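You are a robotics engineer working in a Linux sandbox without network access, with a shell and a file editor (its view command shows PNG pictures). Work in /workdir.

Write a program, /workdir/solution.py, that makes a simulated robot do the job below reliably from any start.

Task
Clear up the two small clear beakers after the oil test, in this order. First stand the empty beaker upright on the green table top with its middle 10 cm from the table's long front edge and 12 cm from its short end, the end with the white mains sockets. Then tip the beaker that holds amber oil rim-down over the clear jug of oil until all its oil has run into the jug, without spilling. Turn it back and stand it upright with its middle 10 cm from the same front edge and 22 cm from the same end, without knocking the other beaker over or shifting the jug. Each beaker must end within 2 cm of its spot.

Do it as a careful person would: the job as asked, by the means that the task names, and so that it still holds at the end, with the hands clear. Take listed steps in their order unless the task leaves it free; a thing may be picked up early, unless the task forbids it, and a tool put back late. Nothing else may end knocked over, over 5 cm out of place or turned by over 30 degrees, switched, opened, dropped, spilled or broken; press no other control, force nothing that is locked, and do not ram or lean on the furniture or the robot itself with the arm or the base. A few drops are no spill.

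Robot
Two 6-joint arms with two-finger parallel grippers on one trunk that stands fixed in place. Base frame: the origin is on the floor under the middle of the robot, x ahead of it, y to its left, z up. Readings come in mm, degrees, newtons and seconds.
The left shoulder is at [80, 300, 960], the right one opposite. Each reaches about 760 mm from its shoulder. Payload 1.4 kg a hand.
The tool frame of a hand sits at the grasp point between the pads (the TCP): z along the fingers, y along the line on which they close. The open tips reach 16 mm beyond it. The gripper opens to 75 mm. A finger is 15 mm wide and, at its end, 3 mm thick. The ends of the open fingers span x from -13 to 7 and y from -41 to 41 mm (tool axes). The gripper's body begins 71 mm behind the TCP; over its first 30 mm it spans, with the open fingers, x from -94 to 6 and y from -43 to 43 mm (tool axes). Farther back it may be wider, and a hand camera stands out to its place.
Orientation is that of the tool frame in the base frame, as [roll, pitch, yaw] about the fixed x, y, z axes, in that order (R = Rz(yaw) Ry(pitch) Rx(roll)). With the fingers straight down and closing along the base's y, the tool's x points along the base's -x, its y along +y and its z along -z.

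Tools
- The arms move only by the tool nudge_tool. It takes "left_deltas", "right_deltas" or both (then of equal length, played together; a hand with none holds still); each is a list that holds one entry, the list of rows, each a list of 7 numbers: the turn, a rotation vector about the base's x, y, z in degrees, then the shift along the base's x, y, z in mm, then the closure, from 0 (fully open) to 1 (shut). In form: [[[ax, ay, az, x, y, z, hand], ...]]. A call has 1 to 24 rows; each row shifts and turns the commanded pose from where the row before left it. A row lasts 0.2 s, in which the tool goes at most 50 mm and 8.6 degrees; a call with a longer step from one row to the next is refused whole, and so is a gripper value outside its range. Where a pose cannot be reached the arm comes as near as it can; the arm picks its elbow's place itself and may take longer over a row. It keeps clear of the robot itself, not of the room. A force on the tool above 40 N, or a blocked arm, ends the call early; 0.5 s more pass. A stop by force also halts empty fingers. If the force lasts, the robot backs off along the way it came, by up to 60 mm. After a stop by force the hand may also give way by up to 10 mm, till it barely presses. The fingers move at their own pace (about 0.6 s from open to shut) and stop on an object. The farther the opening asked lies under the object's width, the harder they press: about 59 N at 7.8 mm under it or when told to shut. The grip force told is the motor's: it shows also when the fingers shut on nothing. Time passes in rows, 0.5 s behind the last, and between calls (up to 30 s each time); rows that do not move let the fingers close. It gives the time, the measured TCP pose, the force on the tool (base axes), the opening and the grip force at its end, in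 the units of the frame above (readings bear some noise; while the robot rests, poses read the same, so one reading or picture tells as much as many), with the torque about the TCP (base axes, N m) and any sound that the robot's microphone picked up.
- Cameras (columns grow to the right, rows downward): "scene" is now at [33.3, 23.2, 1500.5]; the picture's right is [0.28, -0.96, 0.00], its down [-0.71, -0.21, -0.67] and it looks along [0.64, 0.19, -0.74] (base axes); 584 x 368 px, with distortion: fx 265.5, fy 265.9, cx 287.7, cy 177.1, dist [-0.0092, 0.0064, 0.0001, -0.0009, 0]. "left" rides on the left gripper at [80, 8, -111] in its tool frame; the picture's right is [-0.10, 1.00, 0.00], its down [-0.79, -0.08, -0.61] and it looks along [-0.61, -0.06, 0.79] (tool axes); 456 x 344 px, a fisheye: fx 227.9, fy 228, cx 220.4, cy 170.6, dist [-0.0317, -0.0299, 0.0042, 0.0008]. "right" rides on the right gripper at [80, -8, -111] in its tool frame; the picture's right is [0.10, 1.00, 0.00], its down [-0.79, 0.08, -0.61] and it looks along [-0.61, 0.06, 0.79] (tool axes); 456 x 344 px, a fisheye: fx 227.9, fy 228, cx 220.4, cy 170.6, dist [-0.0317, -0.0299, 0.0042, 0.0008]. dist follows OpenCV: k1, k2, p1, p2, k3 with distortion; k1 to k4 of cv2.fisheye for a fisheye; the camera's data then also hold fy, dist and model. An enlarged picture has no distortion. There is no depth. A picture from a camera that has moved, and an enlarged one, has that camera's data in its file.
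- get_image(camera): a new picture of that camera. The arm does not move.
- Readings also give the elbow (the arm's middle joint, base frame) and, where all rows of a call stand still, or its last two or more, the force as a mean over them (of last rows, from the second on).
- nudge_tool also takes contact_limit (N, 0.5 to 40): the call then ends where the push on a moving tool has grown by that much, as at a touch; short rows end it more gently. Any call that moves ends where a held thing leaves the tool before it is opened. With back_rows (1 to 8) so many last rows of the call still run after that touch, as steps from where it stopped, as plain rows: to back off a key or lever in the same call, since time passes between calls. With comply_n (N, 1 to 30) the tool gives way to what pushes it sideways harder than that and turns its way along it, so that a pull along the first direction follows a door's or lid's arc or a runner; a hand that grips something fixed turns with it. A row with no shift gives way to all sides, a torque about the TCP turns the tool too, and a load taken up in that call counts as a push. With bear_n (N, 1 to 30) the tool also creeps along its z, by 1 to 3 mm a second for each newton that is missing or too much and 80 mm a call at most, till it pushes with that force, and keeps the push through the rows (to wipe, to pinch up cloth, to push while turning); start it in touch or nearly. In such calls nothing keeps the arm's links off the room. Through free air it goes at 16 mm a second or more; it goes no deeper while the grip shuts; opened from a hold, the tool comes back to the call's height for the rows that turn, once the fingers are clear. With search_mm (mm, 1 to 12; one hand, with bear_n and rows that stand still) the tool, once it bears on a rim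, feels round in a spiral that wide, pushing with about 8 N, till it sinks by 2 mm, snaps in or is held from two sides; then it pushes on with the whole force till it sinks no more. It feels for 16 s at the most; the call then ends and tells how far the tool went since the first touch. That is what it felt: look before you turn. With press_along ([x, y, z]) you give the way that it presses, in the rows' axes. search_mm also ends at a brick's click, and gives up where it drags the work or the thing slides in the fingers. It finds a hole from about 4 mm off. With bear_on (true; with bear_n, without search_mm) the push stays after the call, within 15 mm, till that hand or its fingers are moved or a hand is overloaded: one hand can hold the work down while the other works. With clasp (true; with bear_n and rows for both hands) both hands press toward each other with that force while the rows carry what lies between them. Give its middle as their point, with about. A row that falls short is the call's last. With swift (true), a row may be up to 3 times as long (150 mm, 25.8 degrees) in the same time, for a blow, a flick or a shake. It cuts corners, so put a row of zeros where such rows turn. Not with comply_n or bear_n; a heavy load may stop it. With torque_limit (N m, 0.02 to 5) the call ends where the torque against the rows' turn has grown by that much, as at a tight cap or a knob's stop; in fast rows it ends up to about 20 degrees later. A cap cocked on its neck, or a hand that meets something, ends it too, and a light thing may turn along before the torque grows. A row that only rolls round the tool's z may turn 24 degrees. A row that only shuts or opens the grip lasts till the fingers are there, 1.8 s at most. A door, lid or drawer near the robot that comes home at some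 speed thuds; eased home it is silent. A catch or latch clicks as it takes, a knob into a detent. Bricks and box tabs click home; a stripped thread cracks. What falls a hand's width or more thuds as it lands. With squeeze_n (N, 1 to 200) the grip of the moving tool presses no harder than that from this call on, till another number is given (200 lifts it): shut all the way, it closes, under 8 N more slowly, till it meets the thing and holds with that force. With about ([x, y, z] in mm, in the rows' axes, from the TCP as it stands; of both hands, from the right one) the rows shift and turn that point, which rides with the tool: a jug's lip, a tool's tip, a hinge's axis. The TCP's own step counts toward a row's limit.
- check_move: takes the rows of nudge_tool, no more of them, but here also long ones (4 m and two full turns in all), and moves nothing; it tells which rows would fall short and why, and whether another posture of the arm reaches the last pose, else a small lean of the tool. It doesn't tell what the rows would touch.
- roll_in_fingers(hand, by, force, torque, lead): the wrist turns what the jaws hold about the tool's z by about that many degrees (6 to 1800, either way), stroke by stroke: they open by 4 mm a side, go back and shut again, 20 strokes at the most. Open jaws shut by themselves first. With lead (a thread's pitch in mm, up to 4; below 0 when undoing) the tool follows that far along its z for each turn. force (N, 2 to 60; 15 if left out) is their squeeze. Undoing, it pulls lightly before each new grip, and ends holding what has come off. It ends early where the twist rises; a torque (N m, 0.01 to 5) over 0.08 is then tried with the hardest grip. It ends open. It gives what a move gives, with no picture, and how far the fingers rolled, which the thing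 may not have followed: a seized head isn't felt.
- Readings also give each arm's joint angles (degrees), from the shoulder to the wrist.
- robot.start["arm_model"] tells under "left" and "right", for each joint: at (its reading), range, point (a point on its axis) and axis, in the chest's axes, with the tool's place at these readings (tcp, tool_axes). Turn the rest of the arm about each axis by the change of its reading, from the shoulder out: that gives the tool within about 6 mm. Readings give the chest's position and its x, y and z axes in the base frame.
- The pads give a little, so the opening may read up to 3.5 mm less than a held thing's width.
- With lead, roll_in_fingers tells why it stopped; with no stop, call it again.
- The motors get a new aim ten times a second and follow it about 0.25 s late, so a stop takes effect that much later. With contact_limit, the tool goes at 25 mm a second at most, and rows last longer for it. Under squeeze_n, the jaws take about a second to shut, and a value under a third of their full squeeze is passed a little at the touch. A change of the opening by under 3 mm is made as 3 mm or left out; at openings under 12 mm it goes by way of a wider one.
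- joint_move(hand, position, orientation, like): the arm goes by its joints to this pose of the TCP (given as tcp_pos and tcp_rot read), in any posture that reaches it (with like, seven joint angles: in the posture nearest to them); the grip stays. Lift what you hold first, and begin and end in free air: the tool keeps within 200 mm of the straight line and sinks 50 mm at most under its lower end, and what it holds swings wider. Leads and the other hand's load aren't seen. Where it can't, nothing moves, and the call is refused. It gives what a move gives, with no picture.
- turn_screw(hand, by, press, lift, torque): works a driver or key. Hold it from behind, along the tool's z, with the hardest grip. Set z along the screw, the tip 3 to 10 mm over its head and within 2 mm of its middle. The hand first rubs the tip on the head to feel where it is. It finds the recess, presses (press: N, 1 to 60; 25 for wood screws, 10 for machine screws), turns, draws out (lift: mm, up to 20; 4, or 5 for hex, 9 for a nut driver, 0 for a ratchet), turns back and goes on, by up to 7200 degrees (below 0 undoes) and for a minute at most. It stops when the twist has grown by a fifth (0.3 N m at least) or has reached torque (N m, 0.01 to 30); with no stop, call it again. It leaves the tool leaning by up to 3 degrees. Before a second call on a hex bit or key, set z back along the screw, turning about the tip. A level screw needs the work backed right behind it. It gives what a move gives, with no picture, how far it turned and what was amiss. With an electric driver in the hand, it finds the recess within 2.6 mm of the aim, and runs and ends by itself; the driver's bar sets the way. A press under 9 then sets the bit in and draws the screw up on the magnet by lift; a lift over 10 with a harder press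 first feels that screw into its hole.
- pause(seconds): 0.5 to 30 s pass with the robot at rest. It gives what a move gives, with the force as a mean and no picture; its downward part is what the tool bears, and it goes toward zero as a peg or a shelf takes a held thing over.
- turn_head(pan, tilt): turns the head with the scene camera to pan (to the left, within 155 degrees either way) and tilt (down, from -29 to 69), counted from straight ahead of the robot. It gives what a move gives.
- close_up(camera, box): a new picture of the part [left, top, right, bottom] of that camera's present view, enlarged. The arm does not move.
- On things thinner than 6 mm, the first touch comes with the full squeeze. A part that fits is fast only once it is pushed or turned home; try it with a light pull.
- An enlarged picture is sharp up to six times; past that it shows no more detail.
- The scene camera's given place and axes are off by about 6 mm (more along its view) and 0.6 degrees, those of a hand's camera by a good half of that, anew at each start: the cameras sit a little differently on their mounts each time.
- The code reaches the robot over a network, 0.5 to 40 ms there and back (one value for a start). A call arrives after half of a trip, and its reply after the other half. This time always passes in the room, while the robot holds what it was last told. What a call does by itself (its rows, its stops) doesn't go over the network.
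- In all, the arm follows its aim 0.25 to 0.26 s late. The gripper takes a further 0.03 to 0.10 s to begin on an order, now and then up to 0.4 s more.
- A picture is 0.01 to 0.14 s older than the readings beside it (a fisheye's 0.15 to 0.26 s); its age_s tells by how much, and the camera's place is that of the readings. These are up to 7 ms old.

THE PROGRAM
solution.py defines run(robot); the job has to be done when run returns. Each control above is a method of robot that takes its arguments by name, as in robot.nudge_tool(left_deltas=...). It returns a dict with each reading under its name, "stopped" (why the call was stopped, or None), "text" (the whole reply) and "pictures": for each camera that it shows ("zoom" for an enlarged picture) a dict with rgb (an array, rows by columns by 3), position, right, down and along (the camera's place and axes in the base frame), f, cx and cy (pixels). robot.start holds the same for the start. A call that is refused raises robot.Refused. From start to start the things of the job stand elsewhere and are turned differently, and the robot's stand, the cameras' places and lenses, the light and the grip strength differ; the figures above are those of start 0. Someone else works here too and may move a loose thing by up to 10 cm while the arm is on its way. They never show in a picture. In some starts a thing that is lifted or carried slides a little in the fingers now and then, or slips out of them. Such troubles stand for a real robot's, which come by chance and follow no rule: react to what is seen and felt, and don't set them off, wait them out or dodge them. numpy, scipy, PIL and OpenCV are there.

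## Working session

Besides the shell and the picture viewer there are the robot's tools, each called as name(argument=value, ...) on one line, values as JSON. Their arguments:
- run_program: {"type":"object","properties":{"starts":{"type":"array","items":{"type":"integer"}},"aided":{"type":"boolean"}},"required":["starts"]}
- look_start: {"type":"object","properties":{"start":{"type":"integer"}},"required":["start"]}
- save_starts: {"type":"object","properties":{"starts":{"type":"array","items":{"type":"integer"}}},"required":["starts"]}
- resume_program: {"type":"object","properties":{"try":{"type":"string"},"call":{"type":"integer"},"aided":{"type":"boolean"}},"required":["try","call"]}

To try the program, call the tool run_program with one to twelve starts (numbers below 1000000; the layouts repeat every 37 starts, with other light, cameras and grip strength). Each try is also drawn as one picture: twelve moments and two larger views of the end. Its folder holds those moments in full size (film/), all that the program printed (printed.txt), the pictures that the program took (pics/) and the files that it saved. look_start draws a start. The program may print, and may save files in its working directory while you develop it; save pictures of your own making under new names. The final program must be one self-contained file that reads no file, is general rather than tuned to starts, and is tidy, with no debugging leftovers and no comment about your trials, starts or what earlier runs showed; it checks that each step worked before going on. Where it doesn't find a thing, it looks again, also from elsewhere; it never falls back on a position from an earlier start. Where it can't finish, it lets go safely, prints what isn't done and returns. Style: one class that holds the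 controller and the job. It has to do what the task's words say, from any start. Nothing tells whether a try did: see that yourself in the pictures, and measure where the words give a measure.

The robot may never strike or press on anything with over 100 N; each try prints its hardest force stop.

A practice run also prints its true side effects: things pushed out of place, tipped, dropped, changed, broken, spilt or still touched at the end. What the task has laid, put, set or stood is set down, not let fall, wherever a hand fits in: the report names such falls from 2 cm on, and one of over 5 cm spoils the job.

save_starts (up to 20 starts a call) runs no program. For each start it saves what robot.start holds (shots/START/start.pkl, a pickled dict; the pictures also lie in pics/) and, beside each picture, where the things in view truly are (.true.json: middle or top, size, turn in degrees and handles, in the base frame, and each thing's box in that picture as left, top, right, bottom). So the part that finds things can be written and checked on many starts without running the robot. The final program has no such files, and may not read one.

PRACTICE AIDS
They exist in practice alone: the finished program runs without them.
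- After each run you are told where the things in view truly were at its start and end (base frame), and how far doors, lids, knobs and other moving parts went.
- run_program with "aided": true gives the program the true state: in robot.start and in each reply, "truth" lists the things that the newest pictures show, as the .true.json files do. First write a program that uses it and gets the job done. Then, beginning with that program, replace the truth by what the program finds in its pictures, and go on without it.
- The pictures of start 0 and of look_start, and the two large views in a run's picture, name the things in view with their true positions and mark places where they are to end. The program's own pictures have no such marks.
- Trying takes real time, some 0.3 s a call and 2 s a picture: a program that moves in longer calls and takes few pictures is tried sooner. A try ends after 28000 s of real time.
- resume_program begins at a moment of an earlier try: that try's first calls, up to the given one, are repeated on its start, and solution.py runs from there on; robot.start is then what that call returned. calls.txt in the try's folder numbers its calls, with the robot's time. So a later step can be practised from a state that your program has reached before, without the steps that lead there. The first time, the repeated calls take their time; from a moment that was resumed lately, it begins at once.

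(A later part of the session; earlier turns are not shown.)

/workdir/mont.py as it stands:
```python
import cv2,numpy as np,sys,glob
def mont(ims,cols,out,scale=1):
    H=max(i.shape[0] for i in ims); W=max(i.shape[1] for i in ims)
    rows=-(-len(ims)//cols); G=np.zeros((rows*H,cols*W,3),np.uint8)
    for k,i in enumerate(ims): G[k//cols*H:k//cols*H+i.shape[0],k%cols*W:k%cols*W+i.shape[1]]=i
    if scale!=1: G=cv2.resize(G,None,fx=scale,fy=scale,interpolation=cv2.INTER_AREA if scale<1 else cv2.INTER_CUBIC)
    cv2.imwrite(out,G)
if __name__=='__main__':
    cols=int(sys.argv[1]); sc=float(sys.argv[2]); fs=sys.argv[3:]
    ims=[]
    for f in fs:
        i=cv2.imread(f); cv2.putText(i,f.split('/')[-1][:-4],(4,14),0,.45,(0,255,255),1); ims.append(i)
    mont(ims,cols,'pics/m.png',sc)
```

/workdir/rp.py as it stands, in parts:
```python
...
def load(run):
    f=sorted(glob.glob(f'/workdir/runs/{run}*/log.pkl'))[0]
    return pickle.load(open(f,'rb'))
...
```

```bash
cd /workdir; cat src/e_plan.py src/f_job.py
```

```text
    # ---------------------------------------------------------------- planning

    def leeway(self, hand, places, axes):
        """Degrees that the tightest joint has left in these poses; 2 mm of stretch count as one."""
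        x, y, z = np.moveaxis(axes @ self.trim[hand], -1, 0)
        wrist = places + self.offset[hand] + WRIST[0] * x + WRIST[2] * z - np.multiply(ARM_ROOT, (1, SIDE[hand], 1))
        out = unit(wrist * (1, 1, 0))
        across = np.cross(UP, out)
        swing = (z * across).sum(-1)
        link = unit(z - swing[..., None] * across)
        pitch = np.arctan2((link * out).sum(-1), link[..., 2]) % (2 * np.pi)
        normal = np.cross(link, across)
        roll = np.arctan2((normal * y).sum(-1), -(normal * x).sum(-1))
        shoulder_offset, upper, fore, last = LINKS
        far = (wrist * out).sum(-1) - shoulder_offset - last * np.sin(pitch)
        high = wrist[..., 2] - last * np.cos(pitch)
        span = np.hypot(far, high)
        elbow = np.arccos(np.clip((span ** 2 - upper ** 2 - fore ** 2) / (2 * upper * fore), -1, 1))
        shoulder = np.arctan2(far, high) - np.arctan2(fore * np.sin(elbow), upper + fore * np.cos(elbow))
        elbow += np.radians(FOREARM_KINK)
        joints = np.degrees([shoulder, elbow, pitch - shoulder - elbow, np.arcsin(np.clip(swing, -1, 1)), roll])
        spare = [np.minimum(joint - low, high - joint) for joint, (low, high) in zip(joints, JOINT_RANGES)]
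        return np.min([*spare, (upper + fore - span) / 2], axis=0)

    @staticmethod
    def balls(grasp):
        """The balls that cover the hand and the beaker in it, also if that slides."""
        if grasp is None:
            return HAND
        foot, axis = grasp
        ring = BEAKER[1] * level(np.arange(0.0, 360.0, 30.0)) @ beaker_frame(axis)
        points = np.vstack([foot + ring + up * axis for up in (-LOWEST_HOLD - foot @ axis, 0, BEAKER[2])])
        return np.vstack([HAND, np.c_[points, np.ones(len(points))]])

    def obstacles(self, target):
        """Upright cylinders (middle, radius, top, gap to keep); huge ones stand for straight edges."""
        huge = 1e5
        cylinders = [((DECK[0] - huge, 0), huge, DECK[1], 4)]
        cylinders += [((ARM_ROOT[0], side * ARM_ROOT[1]), 55, ARM_ROOT[2] + 40, 4) for side in SIDE.values()]
        if self.corner is not None:
            cylinders.append((self.on_table(400, FREE_STRIP[1] + huge), huge, TABLE_HEIGHT + INSTRUMENT_HEIGHT, 4))
        for name, place in self.places.items():
            if name == "jug":
                cylinders += [(place + out * self.handle, radius, TABLE_HEIGHT + JUG[2], 8) for out, radius in JUG_PARTS]
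            elif name != target:
                cylinders.append((place, BEAKER[1], TABLE_HEIGHT + BEAKER[2], 6))
        return cylinders

    def strain(self, hand, stances, target=None, grasp=None):
        """How tight these stances are for the joints and for the things round the hand; 1 is just bearable."""
        places, axes = stance_pose(stances)
        balls = self.balls(grasp)
        middles = places[..., None, :] + balls[:, :3] @ np.swapaxes(axes, -1, -2)
        shortfalls = [2 * (3 - self.leeway(hand, places, axes))]
        for middle, radius, top, gap in self.obstacles(target):
            beside = np.hypot(middles[..., 0] - middle[0], middles[..., 1] - middle[1]) - radius
            above = middles[..., 2] - top
            apart = np.where(np.minimum(beside, above) > 0, np.hypot(beside, above), np.maximum(beside, above))
            shortfalls.append(gap - (apart - balls[:, 3]).min(-1))
        return np.exp(np.minimum(shortfalls, 200) / 10).sum(0)

    @staticmethod
    def stance_at(place, heading, back=0.0, up=0.0):
        """The stance that far behind and above the one in which a beaker at that place is gripped."""
        tool = place + (GRIP_HEIGHT + up) * UP - back * level(heading)
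        rest = np.broadcast_arrays(heading, GRIP_SLANT, tool[..., 0])[:2]
        return np.concatenate([tool, np.stack(rest, -1)], -1)

    def best_heading(self, hand, name, place):
        """The strain and heading of the easiest way in to that beaker at that place (or at each of many)."""
        headings = np.arange(-100.0, 101.0, 5.0)
        way = [self.stance_at(place[..., None, :], headings, back, up) for back, up in (*APPROACH, (0, 0))]
        strain = self.strain(hand, np.array(way), name).max(0) + 0.03 * (headings / 60) ** 2
        glare = self.edges[0]  # the window's light comes along the table
        dazzle = sum(0.6 * np.exp(7 * (level(headings) @ view - 1)) for view in [glare, *self.missed_along(name)])
        choice = (strain + dazzle + 100 * (strain > BEARABLE)).argmin(-1)
        return (strain + np.minimum(dazzle, 0.5)).min(-1), headings[choice]

    def route(self, hand, goal):
        """Stances that lead to the goal: an empty hand goes over everything, a beaker round it, low over the table."""
        start, loaded = self.stance(hand), hand == self.holder
        sides = grid((150, 50), (150, 50), (0, 1), (30, 30), (0, 1))
        vias = np.vstack([start, goal, (start + goal) / 2 + sides])
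        floors = [TABLE_HEIGHT + GRIP_HEIGHT + lift for lift in (CARRY_HEIGHT, 125) if loaded] + [OVER_ALL[loaded]]
        ways = np.array([[start, start, via, via, goal, goal] for via in vias])
        ways = np.repeat(ways[None], len(floors), axis=0)
        ways[:, :, 1:5, 2] = np.maximum.outer(floors, [start[2], start[2], goal[2], goal[2]])[:, None]
        ways = ways.reshape(-1, 6, 5)
        steps = interp1d(np.arange(6), ways, axis=1)(np.r_[0:1:0.5, 1:2:0.125, 2:3:0.25, 3:4:0.125, 4:5.1:0.5])
        strain = self.strain(hand, steps, self.held if loaded else None, self.grasp if loaded else None)
        lengths = np.linalg.norm(np.diff(steps, axis=1), axis=-1)
        cost = strain.max(1) + strain.mean(1) + lengths.sum(1) / 3000
        if loaded:
            cost += (lengths * (steps[:, 1:, 2] > TABLE_HEIGHT + 100)).sum(1) / 1000
            cost += np.exp((45 - self.from_edges(steps[..., :3]).min((1, 2))) / 15)
        return ways[cost.argmin(), 1:]

    def travel(self, hand, goal):
        self.follow(hand, *stance_pose(self.route(hand, goal)), 0.6 if hand == self.holder else 1.2)

    def free_place(self, name):
        """A place off the spots where both hands can set that beaker down and take it up."""
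        places = self.on_table(*np.meshgrid(np.arange(70, 600, 30.0), np.arange(70, 220, 30.0))).reshape(-1, 3)
        others = [place for other, place in self.places.items() if other != name]
        others += [self.on_table(*spot) for spot in SPOTS.values()]
        cost = sum(self.best_heading(hand, name, places)[0] for hand in SIDE)
        cost += sum(np.exp((100 - np.linalg.norm(places - other, axis=1)) / 15) for other in others)
        return places[(cost + np.linalg.norm(places - self.places[name], axis=1) / 2000).argmin()]

    def tipping(self, hand, grasp, side, stretch, tilts, headings):
        """Poses (by tilt and heading) that tip the beaker over the part of its rim which lies that far to the side."""
        foot, axis = grasp
        nearer, gap = POUR_STRETCHES[stretch]
        upright, balls = beaker_frame(axis), self.balls(grasp)
        lip = foot + BEAKER[2] * axis + BEAKER[1] * level(side) @ upright
        axes = turn(np.outer(headings, UP)) @ (turn(np.outer(tilts, (0, 1, 0))) @ turn(-side * UP) @ upright)[:, None]
        homeward = unit((np.multiply(ARM_ROOT, (1, SIDE[hand], 1)) - self.places["jug"]) * (1, 1, 0))
        nearer += min(stretch, 2) * 45 * np.clip(1 - tilts / BRIMMING_TILT, 0, 1)
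        places = nearer[:, None, None] * homeward - LIP_SHORT * level(headings) - axes @ lip
        middles = places[..., None, :] + balls[:, :3] @ np.swapaxes(axes, -1, -2)
        beside = np.min([np.linalg.norm(middles[..., :2] - out * self.handle[:2], axis=-1) - radius
                         for out, radius in JUG_PARTS], 0) - balls[:, 3] - gap
        places[..., 2] += JUG[2] + gap + (balls[:, 3] - middles[..., 2] - np.maximum(beside, 0)).max(-1)
        return self.places["jug"] + places, axes

    def pour_plans(self, hand, grasp):
        """Ways to tip a beaker so held over the jug, best first: the cost, and a pose for every 5 degrees."""
        tilts, headings = np.arange(0.0, POUR_TILTS[1] + 1, 5.0), np.arange(-180.0, 180.0, 3.0)
        swerves, plans = np.arange(-4, 5), []
        for stretch in range(len(POUR_STRETCHES)):
            for side in np.outer((45, 60) if stretch < 2 else (60, 66), (1, -1)).flat:
                places, axes = self.tipping(hand, grasp, side, stretch, tilts, headings)
                strain = np.exp(np.minimum(3 - self.leeway(hand, places, axes), 100) / 4)
                costs, choices = [strain[0] + abs(side) / 200 + (abs(side) > 60) + stretch ** 2 / 2], []
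                for row in strain[1:]:
                    options = np.array([np.roll(costs[-1], swerve) + 0.007 * swerve ** 2 for swerve in swerves])
                    choices.append(swerves[options.argmin(0)])
                    costs.append(options.min(0) + row / 3)
                costs = np.array(costs) + np.interp(tilts, (0, *POUR_TILTS), (300, 3, 0))[:, None]
                last, heading = np.unravel_index(costs.argmin(), costs.shape)
                path = [heading]
                for choice in choices[:last][::-1]:
                    path.insert(0, (path[0] - choice[path[0]]) % len(headings))
                path = np.arange(last + 1), path
                if strain[path].max() < 3 * BEARABLE and tilts[last] >= POUR_TILTS[0]:
                    plans.append((costs.min(), places[path], axes[path]))
        return sorted(plans, key=lambda plan: plan[0])

    # ---------------------------------------------------------------- the job

    def park(self, hand):
        """Draws the open hand back from what it is round and takes it out of the head camera's way."""
        goal = np.multiply(PARKED, (1, SIDE[hand], 1, SIDE[hand], 1))
        place, axes = self.pose(hand)
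        if np.linalg.norm(place - goal[:3]) < 60:
            return
        if self.closure[hand]:
            self.set_fingers(hand, 0.0)
        stance = self.stance(hand)
        if place[2] < TABLE_HEIGHT + BEAKER[2] + 40 and stance[4] < 60:
            way = [place - back * level(stance[3]) + up * UP for back, up in APPROACH[1::-1]]
            self.follow(hand, way, [axes, axes], 0.5)
        self.travel(hand, goal)

    def pick_up(self, hand, name):
        """Steers the open fingers round the beaker by the hand's camera, grips it and lifts it a little."""
        place = self.places[name]
        strain, heading = self.best_heading(hand, name, place)
        if strain > BEARABLE:
            raise self.Setback(f"there is no room to grip the {name}")
        self.travel(hand, self.stance_at(place, heading, *APPROACH[0]))
        if self.anything_moved():
            raise self.Setback("something on the table has been moved")
        self.adjust_eye(hand)
        for stage, (back, up) in enumerate(APPROACH):
            tool, axes = stance_pose(self.stance_at(place, heading, back, up))
            for _ in range(3):
                self.reach(hand, tool, axes, 0.7 if back < 40 else 2.0)
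                self.locate_hand(hand, name, stage == 0)
                if abs((tool - self.pose(hand)[0]) @ axes[:, 1]) < back / 20 + up:
                    break
        self.reach(hand, *stance_pose(self.stance_at(place, heading)), 1.2, 3)
        tool, axes = self.pose(hand)
        foot, axis = (place - tool) @ axes * (1, 0, 1), unit(UP @ axes * (1, 0, 1))
        self.set_fingers(hand, 1.0)
        if not self.gripping(hand):
            raise self.Setback(f"the fingers did not get the {name}")
        self.holder, self.held, self.grasp = hand, name, (foot, axis)
        self.reach(hand, tool + CHECK_HEIGHT * UP, axes, 2.5, 3)
        self.check_grasp()

    def pour(self):
        """Tips the held beaker over the jug, lets it run dry and turns it back."""
        hand, choice = self.holder, 0
        self.anything_moved()
        for _ in range(5):
            plans = self.pour_plans(hand, self.grasp) if self.firmly_held() else []
            if not plans:
                return
            _, places, axes = plans[choice % min(len(plans), 2)]
            self.travel(hand, np.r_[places[0], np.degrees(np.arctan2(-axes[0, 0, 1], axes[0, 1, 1])), GRIP_SLANT])
            self.reach(hand, places[0], axes[0], 3.0)
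            foot = self.grasp[0]
            self.check_grasp()
            if not self.anything_moved() and np.linalg.norm(self.grasp[0] - foot) < 8:
                if "jug" in self.in_sight or choice == 2:
                    break
                choice += 1
        else:
            raise self.Setback("the jug is not where it was seen")
        try:
            self.follow(hand, places[1:10], axes[1:10], 0.6)
            self.reach(hand, places[9], axes[9], 3.0, 2)
            self.pours += 1
            self.follow(hand, places[10:], axes[10:], 0.35)
            self.state = self.robot.pause(seconds=DRAIN_SECONDS)
            self.oil_left = False
        finally:
            reached = (axes * self.pose(hand)[1]).sum((1, 2)).argmax()
            self.follow(hand, places[reached::-1], axes[reached::-1], 0.7)

    def fits(self, hand, name, place):
        """Whether there is room for that hand to stand that beaker at that place."""
        room = min(np.linalg.norm(place[:2] - middle[:2]) - radius for middle, radius, _, _ in self.obstacles(name))
        return room > BEAKER[1] + 6 and self.best_heading(hand, name, place)[0] < BEARABLE

    def on_spot(self, name):
        """Whether that beaker has been stood on its spot; each new setting is judged a little more mildly."""
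        miss = np.linalg.norm(self.from_edges(self.places[name]) - SPOTS[name])
        return self.settings[name] > 0 and miss < min(SPOT_TOLERANCE + 2 * (self.settings[name] - 1), 17)

    def destination(self):
        """The held beaker's spot if its turn has come and this hand gets there, else a place between."""
        hand, name = self.holder, self.held
        if name == EMPTY or not self.oil_left:
            choices = [self.on_table(*SPOTS[name])]
        else:
            choices = [] if self.firmly_held() else [self.places[name]]
        return next((place for place in choices if self.fits(hand, name, place)), self.free_place(name))

    def touch_down(self, hand, height):
        """Lowers the hand in short steps till the table holds it up, then takes the push off."""
        start = self.pose(hand)[0][2]
        for step in range(1, 20):
            self.nudge(hand, [np.r_[0, 0, 0, -4 * UP], np.zeros(6)])
            now = self.pose(hand)[0][2]
            push = 4 * step - (start - now)
            if push > (10 if now < height + 4 else 18):
                self.nudge(hand, [np.r_[0, 0, 0, 0.7 * push * UP], np.zeros(6)])
                return
        raise self.Setback("the table was not felt")

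    def set_down(self):
        """Carries the held beaker to its place, stands it there and lets go."""
        hand, name = self.holder, self.held
        for _ in range(3):
            place = self.destination()
            heading = self.best_heading(hand, name, place)[1]
            self.travel(hand, self.stance_at(place, heading, up=CARRY_HEIGHT))
            if not self.anything_moved():
                break
        for height in (CHECK_HEIGHT, 10):
            if not self.check_grasp() and height < CHECK_HEIGHT:
                break
            foot, axis = self.grasp
            choices = stance_pose([(0, 0, 0, heading, GRIP_SLANT + more) for more in range(-10, 21)])[1]
            lowest = (choices[:, 2] @ (HAND[:, :3] - foot).T - HAND[:, 3]).min(1)
            axes = choices[(choices[:, 2] @ axis + np.minimum(lowest, 14)).argmax()]
            tool = place - axes @ foot
            self.reach(hand, tool + height * UP, axes, 1.5, 3)
        self.touch_down(hand, tool[2])
        self.places[name], self.holder = place, None
        self.settings[name] += 1
        self.set_fingers(hand, 0.0)

    def next_beaker(self):
        """The beaker to take up next, or None when the job is done."""
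        if self.on_spot(EMPTY):
            return OILED if self.oil_left or not self.on_spot(OILED) else None
        here, spot = self.places[EMPTY], self.on_table(*SPOTS[EMPTY])
        gripped = any(self.best_heading(hand, EMPTY, here)[0] < BEARABLE for hand in SIDE)
        return EMPTY if gripped and any(self.fits(hand, EMPTY, spot) for hand in SIDE) else OILED

    def pour_due(self, name):
        return name == OILED and self.oil_left and self.on_spot(EMPTY)

    def best_hand(self, name):
        """The hand that gets at the beaker best and can do with it what comes next."""
        axes = stance_pose([0, 0, 0, 0, GRIP_SLANT])[1]

        def cost(hand):
            if self.pour_due(name):
                plans = self.pour_plans(hand, (-GRIP_HEIGHT * UP @ axes, UP @ axes))
                onward = min(plans[0][0] / 4, 0.9 * BEARABLE) if plans else np.inf
            else:
                onward = self.best_heading(hand, name, self.on_table(*SPOTS[name]))[0]
            first = self.best_heading(hand, name, self.places[name])[0]
            return first + 100 * (first > BEARABLE) + (onward if onward < BEARABLE else 2 * BEARABLE)

        return min(SIDE, key=cost)

    def step(self):
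        """Takes one beaker one stage further; tells whether the job was found done instead."""
        if self.holder is None:
            for hand in sorted(SIDE, key=lambda hand: self.pose(hand)[0][2]):
                self.park(hand)
            if self.gaze is None:
                self.find_table()
            self.survey()
            name = self.next_beaker()
            if name is None:
                return True
            self.pick_up(self.best_hand(name), name)
        if self.pour_due(self.held):
            self.pour()
        self.set_down()
        return False

    def give_up(self):
        """Stands down what is held, clears the hands and says what is not done."""
        for action in [self.set_down] * bool(self.holder) + [lambda hand=hand: self.park(hand) for hand in SIDE]:
            try:
                action()
            except (self.Setback, self.robot.Refused) as trouble:
                print(f"While clearing the hands: {trouble}.")
        undone = [f"the {name} is not seen on its spot" for name in SPOTS if not (self.places and self.on_spot(name))]
        print("Not done: " + ("; ".join(undone + ["the oil is not poured"] * self.oil_left) or "the last check") + ".")

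    def run(self):
        troubles = []
        for _ in range(MOST_STEPS):
            try:
                if self.step():
                    print("Done: the oil is poured and both beakers stand on their spots.")
                    return
                troubles.clear()
            except (self.Setback, self.robot.Refused) as trouble:
                print(f"Setback: {trouble}.")
                troubles.append(str(trouble))
                if troubles.count(troubles[-1]) > 4:
                    break
        self.give_up()


def run(robot):
    BeakerJob(robot).run()
```

```bash
cd /workdir; cat dev.py ed.py rp.py t3.py f.sh lg.sh; ls runs runs/017_start100 shots | head -120
```

```text
# ======== dev
import pickle,time,functools,traceback
np.set_printoptions(precision=1,suppress=True,linewidth=250)
DEV=dict(log=[],txt=[],depth=0,job=None,truth=None)
def sh(x):
    if isinstance(x,dict): return '{..}'
    if isinstance(x,np.ndarray): return str(np.round(x,2 if abs(x).max()<1.01 else 1).tolist()) if x.size<=6 else f'<{x.shape}>'
    if isinstance(x,(list,tuple)): return '('+','.join(sh(y) for y in x[:6])+')'
    if isinstance(x,float): return f'{x:.2f}'
    return str(x)
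def say(*a): DEV['txt'].append('  '*DEV['depth']+' '.join(sh(x) for x in a))
def truths():
    return ' '.join(f"{t['name'][0].upper()}{t['centre'][:2]} z{t['foot_top_z']} t{t['tilt']}" for t in DEV['truth'] or [] if 'beaker' in t['name'] or 'jug' in t['name'])
class Proxy:
    def __init__(s,r): s.r=r; s.start=r.start; s.Refused=r.Refused
    def __getattr__(s,n):
        def f(**k):
            r=getattr(s.r,n)(**k); j=DEV['job']
            if r.get('pictures'):
                DEV['truth']=r.get('truth')
                for c,p in r['pictures'].items():
                    q=dict(p); q['rgb']=cv2.imencode('.png',p['rgb'])[1]
                    DEV['log'].append(dict(cam=k.get('camera'),kind=c,pic=q,truth=r.get('truth'),ctx=list(DEV['stack']),state={a:b for a,b in j.state.items() if a not in('pictures','truth','text')},
                       me=pickle.loads(pickle.dumps({a:getattr(j,a) for a in('offset','trim','corner','edges','places','holder','held','grasp','handle','in_sight','poor_views')})),eyes={h:{a:b for a,b in e.items() if a!='rgb'} for h,e in j.eyes.items()}))
                    say('#',len(DEV['log'])-1,k.get('camera'),truths())
            if r.get('stopped') or 'sound' in r.get('text',''): say('!!',r.get('stopped'),[l for l in r['text'].split('\n') if 'sound' in l])
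            if n=='nudge_tool':
                h='left' if 'left_deltas' in k else 'right'; d=np.array(k[h+'_deltas'][0])
                say('.',h[0],len(d),d[:,3:6].sum(0),'->',np.array(r[h+'_tcp_pos']),'op',r[h+'_opening'],'F',np.array(r[h+'_wrist_force']),'t',r['clock'])
            return r
        return f
DEV['stack']=[]
def trace(n):
    g=getattr(BeakerJob,n)
    def f(s,*a,**k):
        say('>',n,*a); DEV['depth']+=1; DEV['stack'].append(n); t=time.process_time()
        try: r=g(s,*a,**k)
        except Exception as e: say('RAISE',repr(e)); raise
        finally: DEV['depth']-=1; DEV['stack'].pop()
        x=''
        if n=='locate_hand': x=sh(s.offset[a[0]])+' trim '+sh(turn_between(np.eye(3),s.trim[a[0]]))
        if n=='adjust_eye': x=sh(s.eyes[a[0]]['position'])+sh(s.eye_quality[a[0]])
        if n=='check_grasp': x=sh(s.grasp)
        if n in('survey','anything_moved'): x=' '.join(k[0]+sh(p[:2])+sh(s.from_edges(p)) for k,p in s.places.items())+' corner '+sh(s.corner)
        if n=='route': r0=r; say('<',n,*r0); return r
        if n=='vessels': say('<',n,*[f'{sh(p[:2])}{c:.2f}' for p,c in r]); return r
        if n=='pour_plans': say('<',n,*[f'{c:.1f}/{5*len(p)-5}' for c,p,a in r]); return r
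        if n=='find_handle': x=sh(float(np.degrees(np.arctan2(s.handle[1],s.handle[0]))))+str([t['yaw'] for t in DEV['truth'] or [] if 'jug' in t['name']])
        if r is not None or x: say('<',n,r,x,f'{time.process_time()-t:.1f}s')
        return r
    setattr(BeakerJob,n,f)
for n in 'park pick_up pour set_down touch_down survey anything_moved locate_hand adjust_eye check_grasp route pour_plans find_handle find_table exact_corner best_hand vessels'.split(): trace(n)
_reach=BeakerJob.reach
def reach(s,h,*a):
    _reach(s,h,*a)
    if DEV['stack'][-1:]==['pour'] and abs((s.pose(h)[1]@s.grasp[1])[2])<.9: peek(s,h)
def peek(s,h):
    DEV['stack'].append('peek'); s.robot.get_image(camera=h); s.enlarge('scene',s.view,[s.places['jug']+d for d in([-130,0,0],[0,160,250],[0,-160,250],[130,0,300])],2); DEV['stack'].pop()
    P,R=s.pose(h); t=[t for t in DEV['truth'] or [] if t['name']=='spray beaker']; jg=[t for t in DEV['truth'] or [] if t['name']=='oil jug']
    if t and jg:
        a=R@s.grasp[1]; J=np.array(jg[0]['centre'])-14*level(float(jg[0]['yaw'])); J[2]=800
        say('PEEK tilt',float(np.degrees(np.arccos(a[2]))),t[0]['tilt'],'true-plan',(np.array(t[0]['centre'])-J)-(s.held_foot()+40*a-s.places['jug']),'dir',unit(a*[1,1,0]))
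BeakerJob.reach=reach
def pause(s,seconds):
    j=DEV['job']; peek(j,j.holder); r=s.r.pause(seconds=seconds); peek(j,j.holder); return r
Proxy.pause=pause
def run(robot):
    j=DEV['job']=BeakerJob(Proxy(robot))
    try: j.run()
    except Exception: print(traceback.format_exc()[-900:])
    open('dev.txt','w').write('\n'.join(DEV['txt'])+'\n'); pickle.dump(DEV['log'],open('log.pkl','wb'))
def sub(f,pairs):
    s=open(f).read()
    for a,b in pairs:
        if s.count(a)!=1: print('!!!! FAILED',f,s.count(a),a[:90]); continue
        s=s.replace(a,b)
    open(f,'w').write(s)
def between(f,a,b,new):
    s=open(f).read(); i=s.index(a); k=s.index(b,i) if b else len(s); open(f,'w').write(s[:i]+new+s[k:])
import pickle,time,sys,glob
exec(''.join(open(f).read() for f in sorted(glob.glob('/workdir/src/[a-f]_*.py'))))
from mont import mont
from kin import layout
np.set_printoptions(precision=1,suppress=True,linewidth=220)
def load(run):
    f=sorted(glob.glob(f'/workdir/runs/{run}*/log.pkl'))[0]
    return pickle.load(open(f,'rb'))
def pic(e):
    p=dict(e['pic']); p['rgb']=cv2.imdecode(p['rgb'],1); return p
def job(e):
    j=BeakerJob.__new__(BeakerJob); j.__dict__.update(pickle.loads(pickle.dumps(e['me']))); j.state=e['state']; j.eyes=pickle.loads(pickle.dumps(e['eyes']))
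    j.oil_left=True; j.pours=1; j.enlarge=lambda *a:pic(e); return j
def tr(e,k): return next((t for t in e['truth'] or [] if t['name'].startswith(k)),None)
def dots(im,px,col,sc=1):
    for x,y in px.reshape(-1,2): cv2.circle(im,(int((x+.5)*sc*16-8),int((y+.5)*sc*16-8)),16,col,-1,cv2.LINE_AA,4)
def handfit(e):
    j=job(e); h=e['cam']
    if 'locate_hand' in e['ctx']:
        P,R=j.pose(h); n=min((EMPTY,OILED),key=lambda n:np.linalg.norm(j.places[n]-P-100*R[:,2]*(P[2]>880)))
        a=((j.places[n]-P)@R,UP@R,[45. if P[2]>880 else 15.]*3+[2,2])
    else: a=(*j.grasp,(9,.5,20,24,.3))
    return j,h,a,j.sight_beaker(h,*a)
def showhand(es,cols=4,sc=.85):
    ims=[]
    for e in es:
        j,h,a,r=handfit(e); p=j.hand_picture(h,None,0); im=p['rgb'][...,::-1].copy()
        if r: dots(im,project(p,outline(p['position'],r[0],BEAKER,r[1],14)[0]),(0,0,255))
        ims.append(im[::-1,::-1])
    mont(ims,cols,'/workdir/pics/m.png',sc)
from t2 import *
for s in (eval(sys.argv[1]) if sys.argv[1:] else range(37)):
    j,T=mkjob(s); j.poor_views=[]; U=np.degrees(np.arctan2(T['u'][1],T['u'][0])); out=f'{s:2d}'
    R=stance_pose([0,0,0,0,GRIP_SLANT])[1]; j.grasp=(-GRIP_HEIGHT*UP@R,UP@R)
    for k in range(6):
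        n=j.next_beaker()
        if n is None: break
        h=j.best_hand(n); c,a=j.best_heading(h,n,j.places[n]); j.holder,j.held=h,n; out+=f' | {h[0]}:{n[0]} {c:.1f}@{a-U:.0f}'
        if j.pour_due(n):
            p=j.pour_plans(h,j.grasp); out+=f' pour {p[0][0]:.1f}/{5*len(p[0][1])-5}' if p else ' nopour'; j.oil_left=not p
        d=j.destination(); c,a=j.best_heading(h,n,d); j.places[n]=d; j.settings[n]+=1; j.holder=None; out+=f' >{j.from_edges(d).round().astype(int)} {c:.1f}@{a-U:.0f}'
    print(out)
#!/bin/sh
./lg.sh $1 | sed 's/ z\[800,880\] t0//g; s/ z\[800,945\] t0//; s/ corner.*//; s/ op / /; s/ F \[.*\]//' | cut -c1-${2:-150}
#!/bin/sh
# usage: lg.sh run from-pattern count
grep -v -e vessels -e exact_corner -e '> route' -e '> adjust' -e '> locate' -e '> anyth' -e '> check_gr' -e '> find_h' runs/$1*/dev.txt | sed 's/^ *//; s/\.0\b//g; s/, /,/g' | cut -c1-${W:-210}
runs:
002_start1
004_start2
005_start2
006_start2
007_start2
008_start0
008_start1
008_start12
008_start13
008_start15
008_start18
008_start3
008_start32
008_start5
008_start6
008_start7
008_start8
009_start2
010_start2
011_start37
011_start44
011_start45
011_start50
011_start56
011_start62
011_start67
011_start71
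012_start37
012_start40
012_start44
012_start50
012_start62
012_start69
013_start37
013_start40
013_start44
013_start50
013_start62
013_start69
014_start40
014_start62
014_start78
014_start83
014_start84
014_start85
014_start88
014_start90
014_start91
014_start94
015_start78
016_start78
017_start100
017_start101
017_start102
017_start62
017_start90
017_start94
017_start95
017_start96
017_start97
017_start98

runs/017_start100:
calls.txt
dev.txt
film
film.png
log.pkl
pics
printed.txt
solution.py

shots:
0
1
10
11
12
13
14
15
16
17
18
19
2
20
21
22
23
24
25
26
27
28
29
3
30
31
32
33
34
35
36
4
5
6
7
8
9
```

View /workdir/start0/pics/000_scene.png

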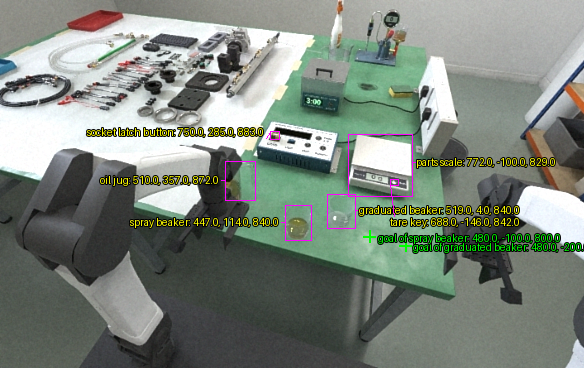

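```bash
cd /workdir; ./f.sh 017_start90 170 | grep -n -B22 -A6 RAISE | head -120; cat runs/017_start90/printed.txt
```

```text
196-. l 13 [87.4,-273.5,-121.3] -> [428.5,-3.1,935.6] 75.00 t 177.90
197-# 45 scene G[480,-197] S[471,-87] O[520,365]
198-< anything_moved False j[515.3,370.9][691.9,131.6] e[483.5,-200.3][120.5,101.3] o[476.4,-91.3][229.5,94]
199-# 46 left G[480,-197] S[471,-87] O[520,365]
200-< adjust_eye None [83.9,10.8,-107.4]0.93 0.1s
201-. l 2 [-3.9,1.6,-9.4] -> [424.6,-1.8,925.9] 75.00 t 179.40
202-# 47 left G[480,-197] S[471,-87] O[520,365]
203-< locate_hand None [-9.5,-5.5,7.1] trim [-3,-5.9,5.5] 2.3s
204-. l 7 [16.1,-38.8,-55.8] -> [436.6,-38.9,863.2] 75.00 t 183.60
205-. l 2 [4.1,-1.7,6.9] -> [440.9,-41.7,867.5] 75.00 t 184.50
206-# 48 left G[480,-197] S[556,-94] O[520,365]
207-< locate_hand None [2.6,-6.7,23.1] trim [-1.7,-2,3.3] 0.9s
208-. l 4 [22.9,-23.6,8.6] -> [466.7,-64.2,883.2] 75.00 t 186.70
209-. l 2 [-2.9,-1.1,-7.1] -> [464.3,-66.7,878.1] 75.00 t 187.70
210-. l 2 [-0.5,1.4,-2] -> [464.5,-66.3,878] 75.00 t 188.60
211-. l 2 [-0.7,1,-1.9] -> [463,-66.1,873.6] 75.00 t 189.50
212-# 49 left G[480,-197] S[556,-94] O[520,365]
213-< locate_hand None [8.9,-4.5,29.3] trim [0.3,2,0.1] 0.9s
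214-. l 4 [7.1,3,8.7] -> [468.3,-63.4,881.4] 75.00 t 191.70
215-. l 2 [1.8,0.3,0.9] -> [468.4,-63.3,881.8] 75.00 t 192.60
216-. l 2 [1.7,0.2,0.5] -> [469.8,-64,882.9] 75.00 t 193.50
217-# 50 left G[480,-197] S[556,-94] O[520,365]
218:RAISE Setback("the hand's camera does not show the oil beaker where it should be")
219:RAISE Setback("the hand's camera does not show the oil beaker where it should be")
220-> park left
221-. l 10 [-42.3,90.6,60] -> [432.4,26.4,934.6] 75.00 t 197.00
222-< route [423.5,30.9,1010,-64.3,30.4] [311.7,395.4,1010,-2.1,40.2] [311.7,395.4,1040,-2.1,40.2] [200,560,1040,60,50] [200,560,1040,60,50]
223-. l 13 [-91,296.7,104.7] -> [340,326.7,1044.4] 75.00 t 200.10
224-. l 13 [-131.1,228.8,24.9] -> [210.6,552.4,1066.7] 75.00 t 203.20
225-> park right
--
246-. l 2 [0.6,-3,5.5] -> [510.9,-70.2,880.1] 75.00 t 216.50
247-# 58 left G[480,-197] S[556,-94] O[520,365]
248-< locate_hand None [-7.2,-11.1,16.8] trim [-1.8,-4.2,3.4] 0.9s
249-. l 4 [15.3,-16.4,-10.3] -> [525,-84.6,871] 75.00 t 218.70
250-. l 2 [1.2,-2,-1.2] -> [527.7,-88.4,872.8] 75.00 t 219.60
251-. l 2 [-1.5,1.8,-3] -> [526.5,-87.4,870.1] 75.00 t 220.60
252-# 59 left G[480,-197] S[556,-94] O[520,365]
253-< locate_hand None [-8.5,-10.3,17.1] trim [-1.8,-4.1,3.3] 0.9s
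254-. l 2 [9.1,-7.4,-0] -> [534.5,-94,869.5] 75.00 t 222.30
255-# 60 left G[480,-197] S[556,-94] O[520,365]
256-< locate_hand None [-8.4,-10.4,17.2] trim [-1.7,-4.1,3.1] 0.9s
257-. l 3 [18.1,-15,0.7] -> [554.6,-108.7,872.3] 75.00 t 224.30
258-. l 2 [-2,-0.3,-2.1] -> [553.7,-109.3,871.2] 75.00 t 225.20
259-. l 6 [0,0,0] -> [553.5,-109.6,871.1] 69.10 t 227.20
260-. l 4 [0.2,0.3,30.1] -> [548.8,-106.1,874.4] 69.10 t 228.50
261-. l 4 [4.9,-3.2,26.8] -> [553.3,-110,900.7] 69.10 t 229.80
262-# 61 left G[480,-197] S[555,-95] z[828,909] t0 O[520,365]
263-< check_grasp True ([47,-0.1,26],[-0.87,0,-0.49]) 0.3s
264-> set_down
265-< route [561.7,-99.6,898,-40.1,30.2] [522.1,-50.3,898,-60,30.1] [522.1,-50.3,898,-60,30.1] [482.4,-100.9,898,-80,30] [482.4,-100.9,898,-80,30]
266-!! stopped in row 11 (left hand): the held thing left the tool; the commanded pose is now the measured one ()
267-. l 13 [-79.3,-1.3,14.5] -> [485.6,-101.9,939.4] 0.00 t 233.80
268:RAISE Setback('the oil beaker slipped out of the fingers')
269-> park left
270-. l 6 [0,0,0] -> [485.5,-102,939.4] 75.00 t 235.90
271-< route [493.9,-91.6,1010,-74.9,27.3] [397,134.2,1010,-37.4,38.7] [397,134.2,1040,-37.4,38.7] [200,560,1040,60,50] [200,560,1040,60,50]
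272-. l 13 [-122.3,280.6,117.8] -> [365.8,174.5,1057.4] 75.00 t 239.20
273-. l 13 [-174.2,375.1,-0.2] -> [188.6,551.9,1052.5] 75.00 t 242.30
274-> park right
275-> survey
276-# 62 scene G[480,-200] S[511,-124] z[785,885] t88 O[520,365]
277-# 63 scene G[480,-200] S[511,-124] z[785,885] t88 O[520,365]
278-# 64 scene G[480,-200] S[511,-124] z[785,885] t88 O[520,365]
279-# 65 scene G[480,-200] S[511,-124] z[785,885] t88 O[520,365]
280-# 66 scene G[480,-200] S[511,-124] z[785,885] t88 O[520,365]
281-# 67 scene G[480,-200] S[511,-124] z[785,885] t88 O[520,365]
282-# 68 scene G[480,-200] S[511,-124] z[785,885] t88 O[520,365]
283-# 69 scene G[480,-200] S[511,-124] z[785,885] t88 O[520,365]
284-# 70 scene G[480,-200] S[511,-124] z[785,885] t88 O[520,365]
285:RAISE Setback('the jug and two upright beakers were not found')
286-> park left
287-> park right
288-> survey
289-# 71 scene G[480,-200] S[511,-124] z[785,885] t88 O[520,365]
290-# 72 scene G[480,-200] S[511,-124] z[785,885] t88 O[520,365]
291-# 73 scene G[480,-200] S[511,-124] z[785,885] t88 O[520,365]
292-# 74 scene G[480,-200] S[511,-124] z[785,885] t88 O[520,365]
293-# 75 scene G[480,-200] S[511,-124] z[785,885] t88 O[520,365]
294-# 76 scene G[480,-200] S[511,-124] z[785,885] t88 O[520,365]
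295-# 77 scene G[480,-200] S[511,-124] z[785,885] t88 O[520,365]
296-# 78 scene G[480,-200] S[511,-124] z[785,885] t88 O[520,365]
297-# 79 scene G[480,-200] S[511,-124] z[785,885] t88 O[520,365]
298:RAISE Setback('the jug and two upright beakers were not found')
299-> park left
300-> park right
301-> survey
302-# 80 scene G[480,-200] S[511,-124] z[785,885] t88 O[520,365]
303-# 81 scene G[480,-200] S[511,-124] z[785,885] t88 O[520,365]
304-# 82 scene G[480,-200] S[511,-124] z[785,885] t88 O[520,365]
305-# 83 scene G[480,-200] S[511,-124] z[785,885] t88 O[520,365]
306-# 84 scene G[480,-200] S[511,-124] z[785,885] t88 O[520,365]
307-# 85 scene G[480,-200] S[511,-124] z[785,885] t88 O[520,365]
308-# 86 scene G[480,-200] S[511,-124] z[785,885] t88 O[520,365]
309-# 87 scene G[480,-200] S[511,-124] z[785,885] t88 O[520,365]
310-# 88 scene G[480,-200] S[511,-124] z[785,885] t88 O[520,365]
311:RAISE Setback('the jug and two upright beakers were not found')
312-> park left
313-> park right
314-> survey
315-# 89 scene G[480,-200] S[511,-124] z[785,885] t88 O[520,365]
316-# 90 scene G[480,-200] S[511,-124] z[785,885] t88 O[520,365]
317-# 91 scene G[480,-200] S[511,-124] z[785,885] t88 O[520,365]
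318-# 92 scene G[480,-200] S[511,-124] z[785,885] t88 O[520,365]
319-# 93 scene G[480,-200] S[511,-124] z[785,885] t88 O[520,365]
320-# 94 scene G[480,-200] S[511,-124] z[785,885] t88 O[520,365]
321-# 95 scene G[480,-200] S[511,-124] z[785,885] t88 O[520,365]
322-# 96 scene G[480,-200] S[511,-124] z[785,885] t88 O[520,365]
323-# 97 scene G[480,-200] S[511,-124] z[785,885] t88 O[520,365]
324:RAISE Setback('the jug and two upright beakers were not found')
325-> park left
326-> park right
327-> survey
328-# 98 scene G[480,-200] S[511,-124] z[785,885] t88 O[520,365]
329-# 99 scene G[480,-200] S[511,-124] z[785,885] t88 O[520,365]
330-# 100 scene G[480,-200] S[511,-124] z[785,885] t88 O[520,365]
331-# 101 scene G[480,-200] S[511,-124] z[785,885] t88 O[520,365]
332-# 102 scene G[480,-200] S[511,-124] z[785,885] t88 O[520,365]
333-# 103 scene G[480,-200] S[511,-124] z[785,885] t88 O[520,365]
334-# 104 scene G[480,-200] S[511,-124] z[785,885] t88 O[520,365]
Setback: the hand's camera does not show the oil beaker where it should be.
Setback: the oil beaker slipped out of the fingers.
Setback: the jug and two upright beakers were not found.
Setback: the jug and two upright beakers were not found.
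Setback: the jug and two upright beakers were not found.
Setback: the jug and two upright beakers were not found.
Setback: the jug and two upright beakers were not found.
Not done: the oil beaker is not seen on its spot.
```

```bash
cd /workdir; ./f.sh 017_start95 170 | grep -n -B12 -A6 RAISE | head -170; cat runs/017_start95/printed.txt; cat t2.py
```

```text
262-< survey None j[446.7,242.5][586.4,122.1] e[393,-280.3][63.2,70.2] o[425,-122.7][221,101.7]
263-> best_hand empty beaker
264-< best_hand right  0.0s
265-> pick_up right empty beaker
266-< route [199.8,-560.1,1038.9,-60.2,50] [305.5,-341.5,1038.9,-47.6,40] [305.5,-341.5,1010,-47.6,40] [311.1,-223,1010,-35,30] [311.1,-223,913,-35,30]
267-. r 15 [111.3,337.1,-125.9] -> [313.1,-221.4,918.6] 74.90 t 231.70
268-# 63 scene G[397,-256] S[429,-103] O[457,263]
269-< anything_moved False j[446.7,242.5][586.4,122.1] e[393,-280.3][63.2,70.2] o[425,-122.7][221,101.7]
270-# 64 right G[397,-256] S[429,-103] O[457,263]
271-< adjust_eye None [80.3,-6.6,-105]0.88 0.1s
272-. r 2 [-2,-1.6,-5.6] -> [310.8,-223.2,911] 74.90 t 233.20
273-# 65 right G[397,-256] S[429,-103] O[457,263]
274:RAISE Setback("the hand's camera does not show the empty beaker where it should be")
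275:RAISE Setback("the hand's camera does not show the empty beaker where it should be")
276-> park right
277-. r 10 [-81.8,57.5,60] -> [233,-169.9,961.1] 74.90 t 238.00
278-< route [233,-169.9,1010,-34.8,29.9] [366.5,-415,1010,-17.4,39.9] [366.5,-415,1040,-17.4,39.9] [200,-560,1040,-60,50] [200,-560,1040,-60,50]
279-. r 18 [-33,-390.1,78.9] -> [235,-168.3,981.1] 74.90 t 238.80
280-> park left
281-> survey
282-# 66 scene G[397,-256] S[429,-103] O[457,263]
283-# 67 scene G[397,-256] S[429,-103] O[457,263]
284-# 68 scene G[397,-256] S[429,-103] O[457,263]
285-# 69 scene G[397,-256] S[429,-103] O[457,263]
286-# 70 scene G[397,-256] S[429,-103] O[457,263]
287-# 71 scene G[397,-256] S[429,-103] O[457,263]
288-# 72 scene G[397,-256] S[429,-103] O[457,263]
289-# 73 scene G[397,-256] S[429,-103] O[457,263]
290-# 74 scene G[397,-256] S[429,-103] O[457,263]
291:RAISE Setback('the jug and two upright beakers were not found')
292-> park right
293-< route [235.1,-168.3,1010,-34.8,30.2] [367.6,-414.2,1010,-17.4,40.1] [367.6,-414.2,1040,-17.4,40.1] [200,-560,1040,-60,50] [200,-560,1040,-60,50]
294-. r 17 [-35.1,-391.7,58.8] -> [235.2,-169.3,983] 74.90 t 245.20
295-> park left
296-> survey
297-# 75 scene G[397,-256] S[429,-103] O[457,263]
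298-# 76 scene G[397,-256] S[429,-103] O[457,263]
299-# 77 scene G[397,-256] S[429,-103] O[457,263]
300-# 78 scene G[397,-256] S[429,-103] O[457,263]
301-# 79 scene G[397,-256] S[429,-103] O[457,263]
302-# 80 scene G[397,-256] S[429,-103] O[457,263]
303-# 81 scene G[397,-256] S[429,-103] O[457,263]
304-# 82 scene G[397,-256] S[429,-103] O[457,263]
305:RAISE Setback('the jug and two upright beakers were not found')
306-> park right
307-< route [235.4,-169,1010,-34.7,30.2] [367.7,-414.5,1010,-17.4,40.1] [367.7,-414.5,1040,-17.4,40.1] [200,-560,1040,-60,50] [200,-560,1040,-60,50]
308-. r 17 [-35.4,-391,56.4] -> [237,-173.8,991.4] 74.90 t 251.00
309-> park left
310-> survey
311-# 83 scene G[397,-256] S[429,-103] O[457,263]
312-# 84 scene G[397,-256] S[429,-103] O[457,263]
313-# 85 scene G[397,-256] S[429,-103] O[457,263]
314-# 86 scene G[397,-256] S[429,-103] O[457,263]
315-# 87 scene G[397,-256] S[429,-103] O[457,263]
316-# 88 scene G[397,-256] S[429,-103] O[457,263]
317-# 89 scene G[397,-256] S[429,-103] O[457,263]
318-# 90 scene G[397,-256] S[429,-103] O[457,263]
319:RAISE Setback('the jug and two upright beakers were not found')
320-> park right
321-< route [237.1,-173.7,1010,-34.3,30.6] [318.6,-366.8,1010,-17.1,40.3] [318.6,-366.8,1040,-17.1,40.3] [200,-560,1040,-60,50] [200,-560,1040,-60,50]
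322-. r 15 [-37.1,-386.3,48.5] -> [202,-559.2,1044.3] 74.90 t 259.60
323-> park left
324-> survey
325-# 91 scene G[397,-256] S[429,-103] O[457,263]
Setback: the hand's camera does not show the empty beaker where it should be.
Setback: the jug and two upright beakers were not found.
Setback: the jug and two upright beakers were not found.
Setback: the jug and two upright beakers were not found.
Done: the oil is poured and both beakers stand on their spots.
from rp import *
class Rb: start=pickle.load(open('shots/0/start.pkl','rb'))
def mkjob(s):
    T=layout(s); j=BeakerJob(Rb); j.corner=T['corner']; j.edges=np.array([T['u'],T['v']])
    j.handle=level(float(T['jyaw'])); j.places={EMPTY:T['G'],OILED:T['S'],'jug':T['J']+6*j.handle}
    return j,T
if __name__=='__main__':
  for s in range(37):
    j,T=mkjob(s); U=np.degrees(np.arctan2(T['u'][1],T['u'][0]))
    out=f'{s:2d} u{U:4.0f}'
    def bh(h,n,p):
        hs=np.arange(-100.,101,5); way=[j.stance_at(p[None],hs,b,u) for b,u in(*APPROACH,(0,0))]
        st=j.strain(h,np.array(way),n).max(0); ok=hs[st<1]-U
        c,a=j.best_heading(h,n,p)
        return f' {h[0]}[{ok.min():4.0f},{ok.max():4.0f}]{a-U:4.0f}' if len(ok) else f' {h[0]}[ {min(c,99):4.1f}    ]{a-U:4.0f}'
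    out+=' G'+bh('right',EMPTY,T['G'])+bh('right',EMPTY,T['gG'])+bh('left',EMPTY,T['G'])+bh('left',EMPTY,T['gG']); j.places[EMPTY]=T['gG']
    out+=' S'+bh('left',OILED,T['S'])+bh('left',OILED,T['gS'])+bh('right',OILED,T['S'])+bh('right',OILED,T['gS'])
    print(out,j.places['jug'][:2].round())
```

```bash
cd /workdir; grep -n -B3 -A3 ' 238\.8' runs/017_start95/calls.txt | cut -c1-600; head -5 runs/017_start95/calls.txt | cut -c1-300; python3 - <<'E'
from rp import *
L=load('017_start95')
for i in (65,66,75,83): print(i,{k:v for k,v in L[i]['state'].items() if 'right' in k or 'left' not in k})
E
```

```text
178-178 233.2 s nudge_tool
179-179 233.3 s close_up
180-180 238.0 s nudge_tool
181:181 238.8 s nudge_tool
182-182 240.0 s turn_head
183-183 240.0 s get_image
184-184 240.0 s close_up
1 3.8 s nudge_tool
2 7.5 s nudge_tool
3 8.7 s turn_head
4 8.7 s get_image
5 8.7 s close_up
65 {'stopped': None, 'clock': 233.2, 'right_tcp_pos': [310.8, -223.2, 911.0], 'right_tcp_rot': [-179.3, 59.7, 145.5], 'right_wrist_force': [1.4, 0.3, 1.5], 'right_ft_torque': [0.0, 0.08, 0.03], 'right_opening': 74.9, 'right_grip_force': 0.0, 'right_joint angles': [44.1, -12.0, 0.0, 142.9, 31.7, 148.1, 69.3], 'right_elbow': [35.3, -324.0, 1218.0], "right joints allow a turn about the tool's z of": [40.0, -210.0], 'chest position': [-0.0, 0.0, 960.0], 'chest axes': [[1.0, 0.0, 0.0], [0.0, 1.0, 0.0], [0.0, 0.0, 1.0]], 'head pan, tilt': [22.3, 51.7]}
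66 {'stopped': None, 'clock': 240.0, 'right_tcp_pos': [235.0, -168.3, 981.1], 'right_tcp_rot': [-179.9, 59.8, 145.4], 'right_wrist_force': [-1.0, 0.5, -0.4], 'right_ft_torque': [0.07, -0.04, -0.03], 'right_opening': 74.9, 'right_grip_force': 0.1, 'right_joint angles': [69.5, -5.1, 0.0, 120.7, 87.2, 146.9, 116.7], 'right_elbow': [59.2, -303.0, 1223.0], 'chest position': [-0.0, 0.0, 960.0], 'chest axes': [[1.0, 0.0, 0.0], [0.0, 1.0, 0.0], [0.0, 0.0, 1.0]], 'head pan, tilt': [7.5, 57.6]}
75 {'stopped': None, 'clock': 246.3, 'right_tcp_pos': [235.3, -169.1, 983.5], 'right_tcp_rot': [-179.3, 59.8, 145.9], 'right_wrist_force': [-1.7, 0.1, -1.7], 'right_ft_torque': [0.07, -0.02, -0.05], 'right_opening': 74.9, 'right_grip_force': 0.1, 'right_joint angles': [69.3, -5.2, 0.0, 120.3, 87.8, 146.9, 116.3], 'right_elbow': [58.9, -304.1, 1223.1], 'chest position': [-0.0, 0.0, 960.0], 'chest axes': [[1.0, 0.0, 0.0], [0.0, 1.0, 0.0], [0.0, 0.0, 1.0]], 'head pan, tilt': [7.3, 57.7]}
83 {'stopped': None, 'clock': 252.2, 'right_tcp_pos': [237.0, -173.8, 991.4], 'right_tcp_rot': [-179.1, 59.4, 146.4], 'right_wrist_force': [-2.1, 0.1, -1.0], 'right_ft_torque': [0.02, 0.01, -0.02], 'right_opening': 74.9, 'right_grip_force': 0.0, 'right_joint angles': [68.2, -7.3, 0.0, 119.8, 88.0, 147.1, 113.5], 'right_elbow': [55.1, -312.0, 1222.0], 'chest position': [-0.0, 0.0, 960.0], 'chest axes': [[1.0, 0.0, 0.0], [0.0, 1.0, 0.0], [0.0, 0.0, 1.0]], 'head pan, tilt': [7.4, 57.7]}
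```

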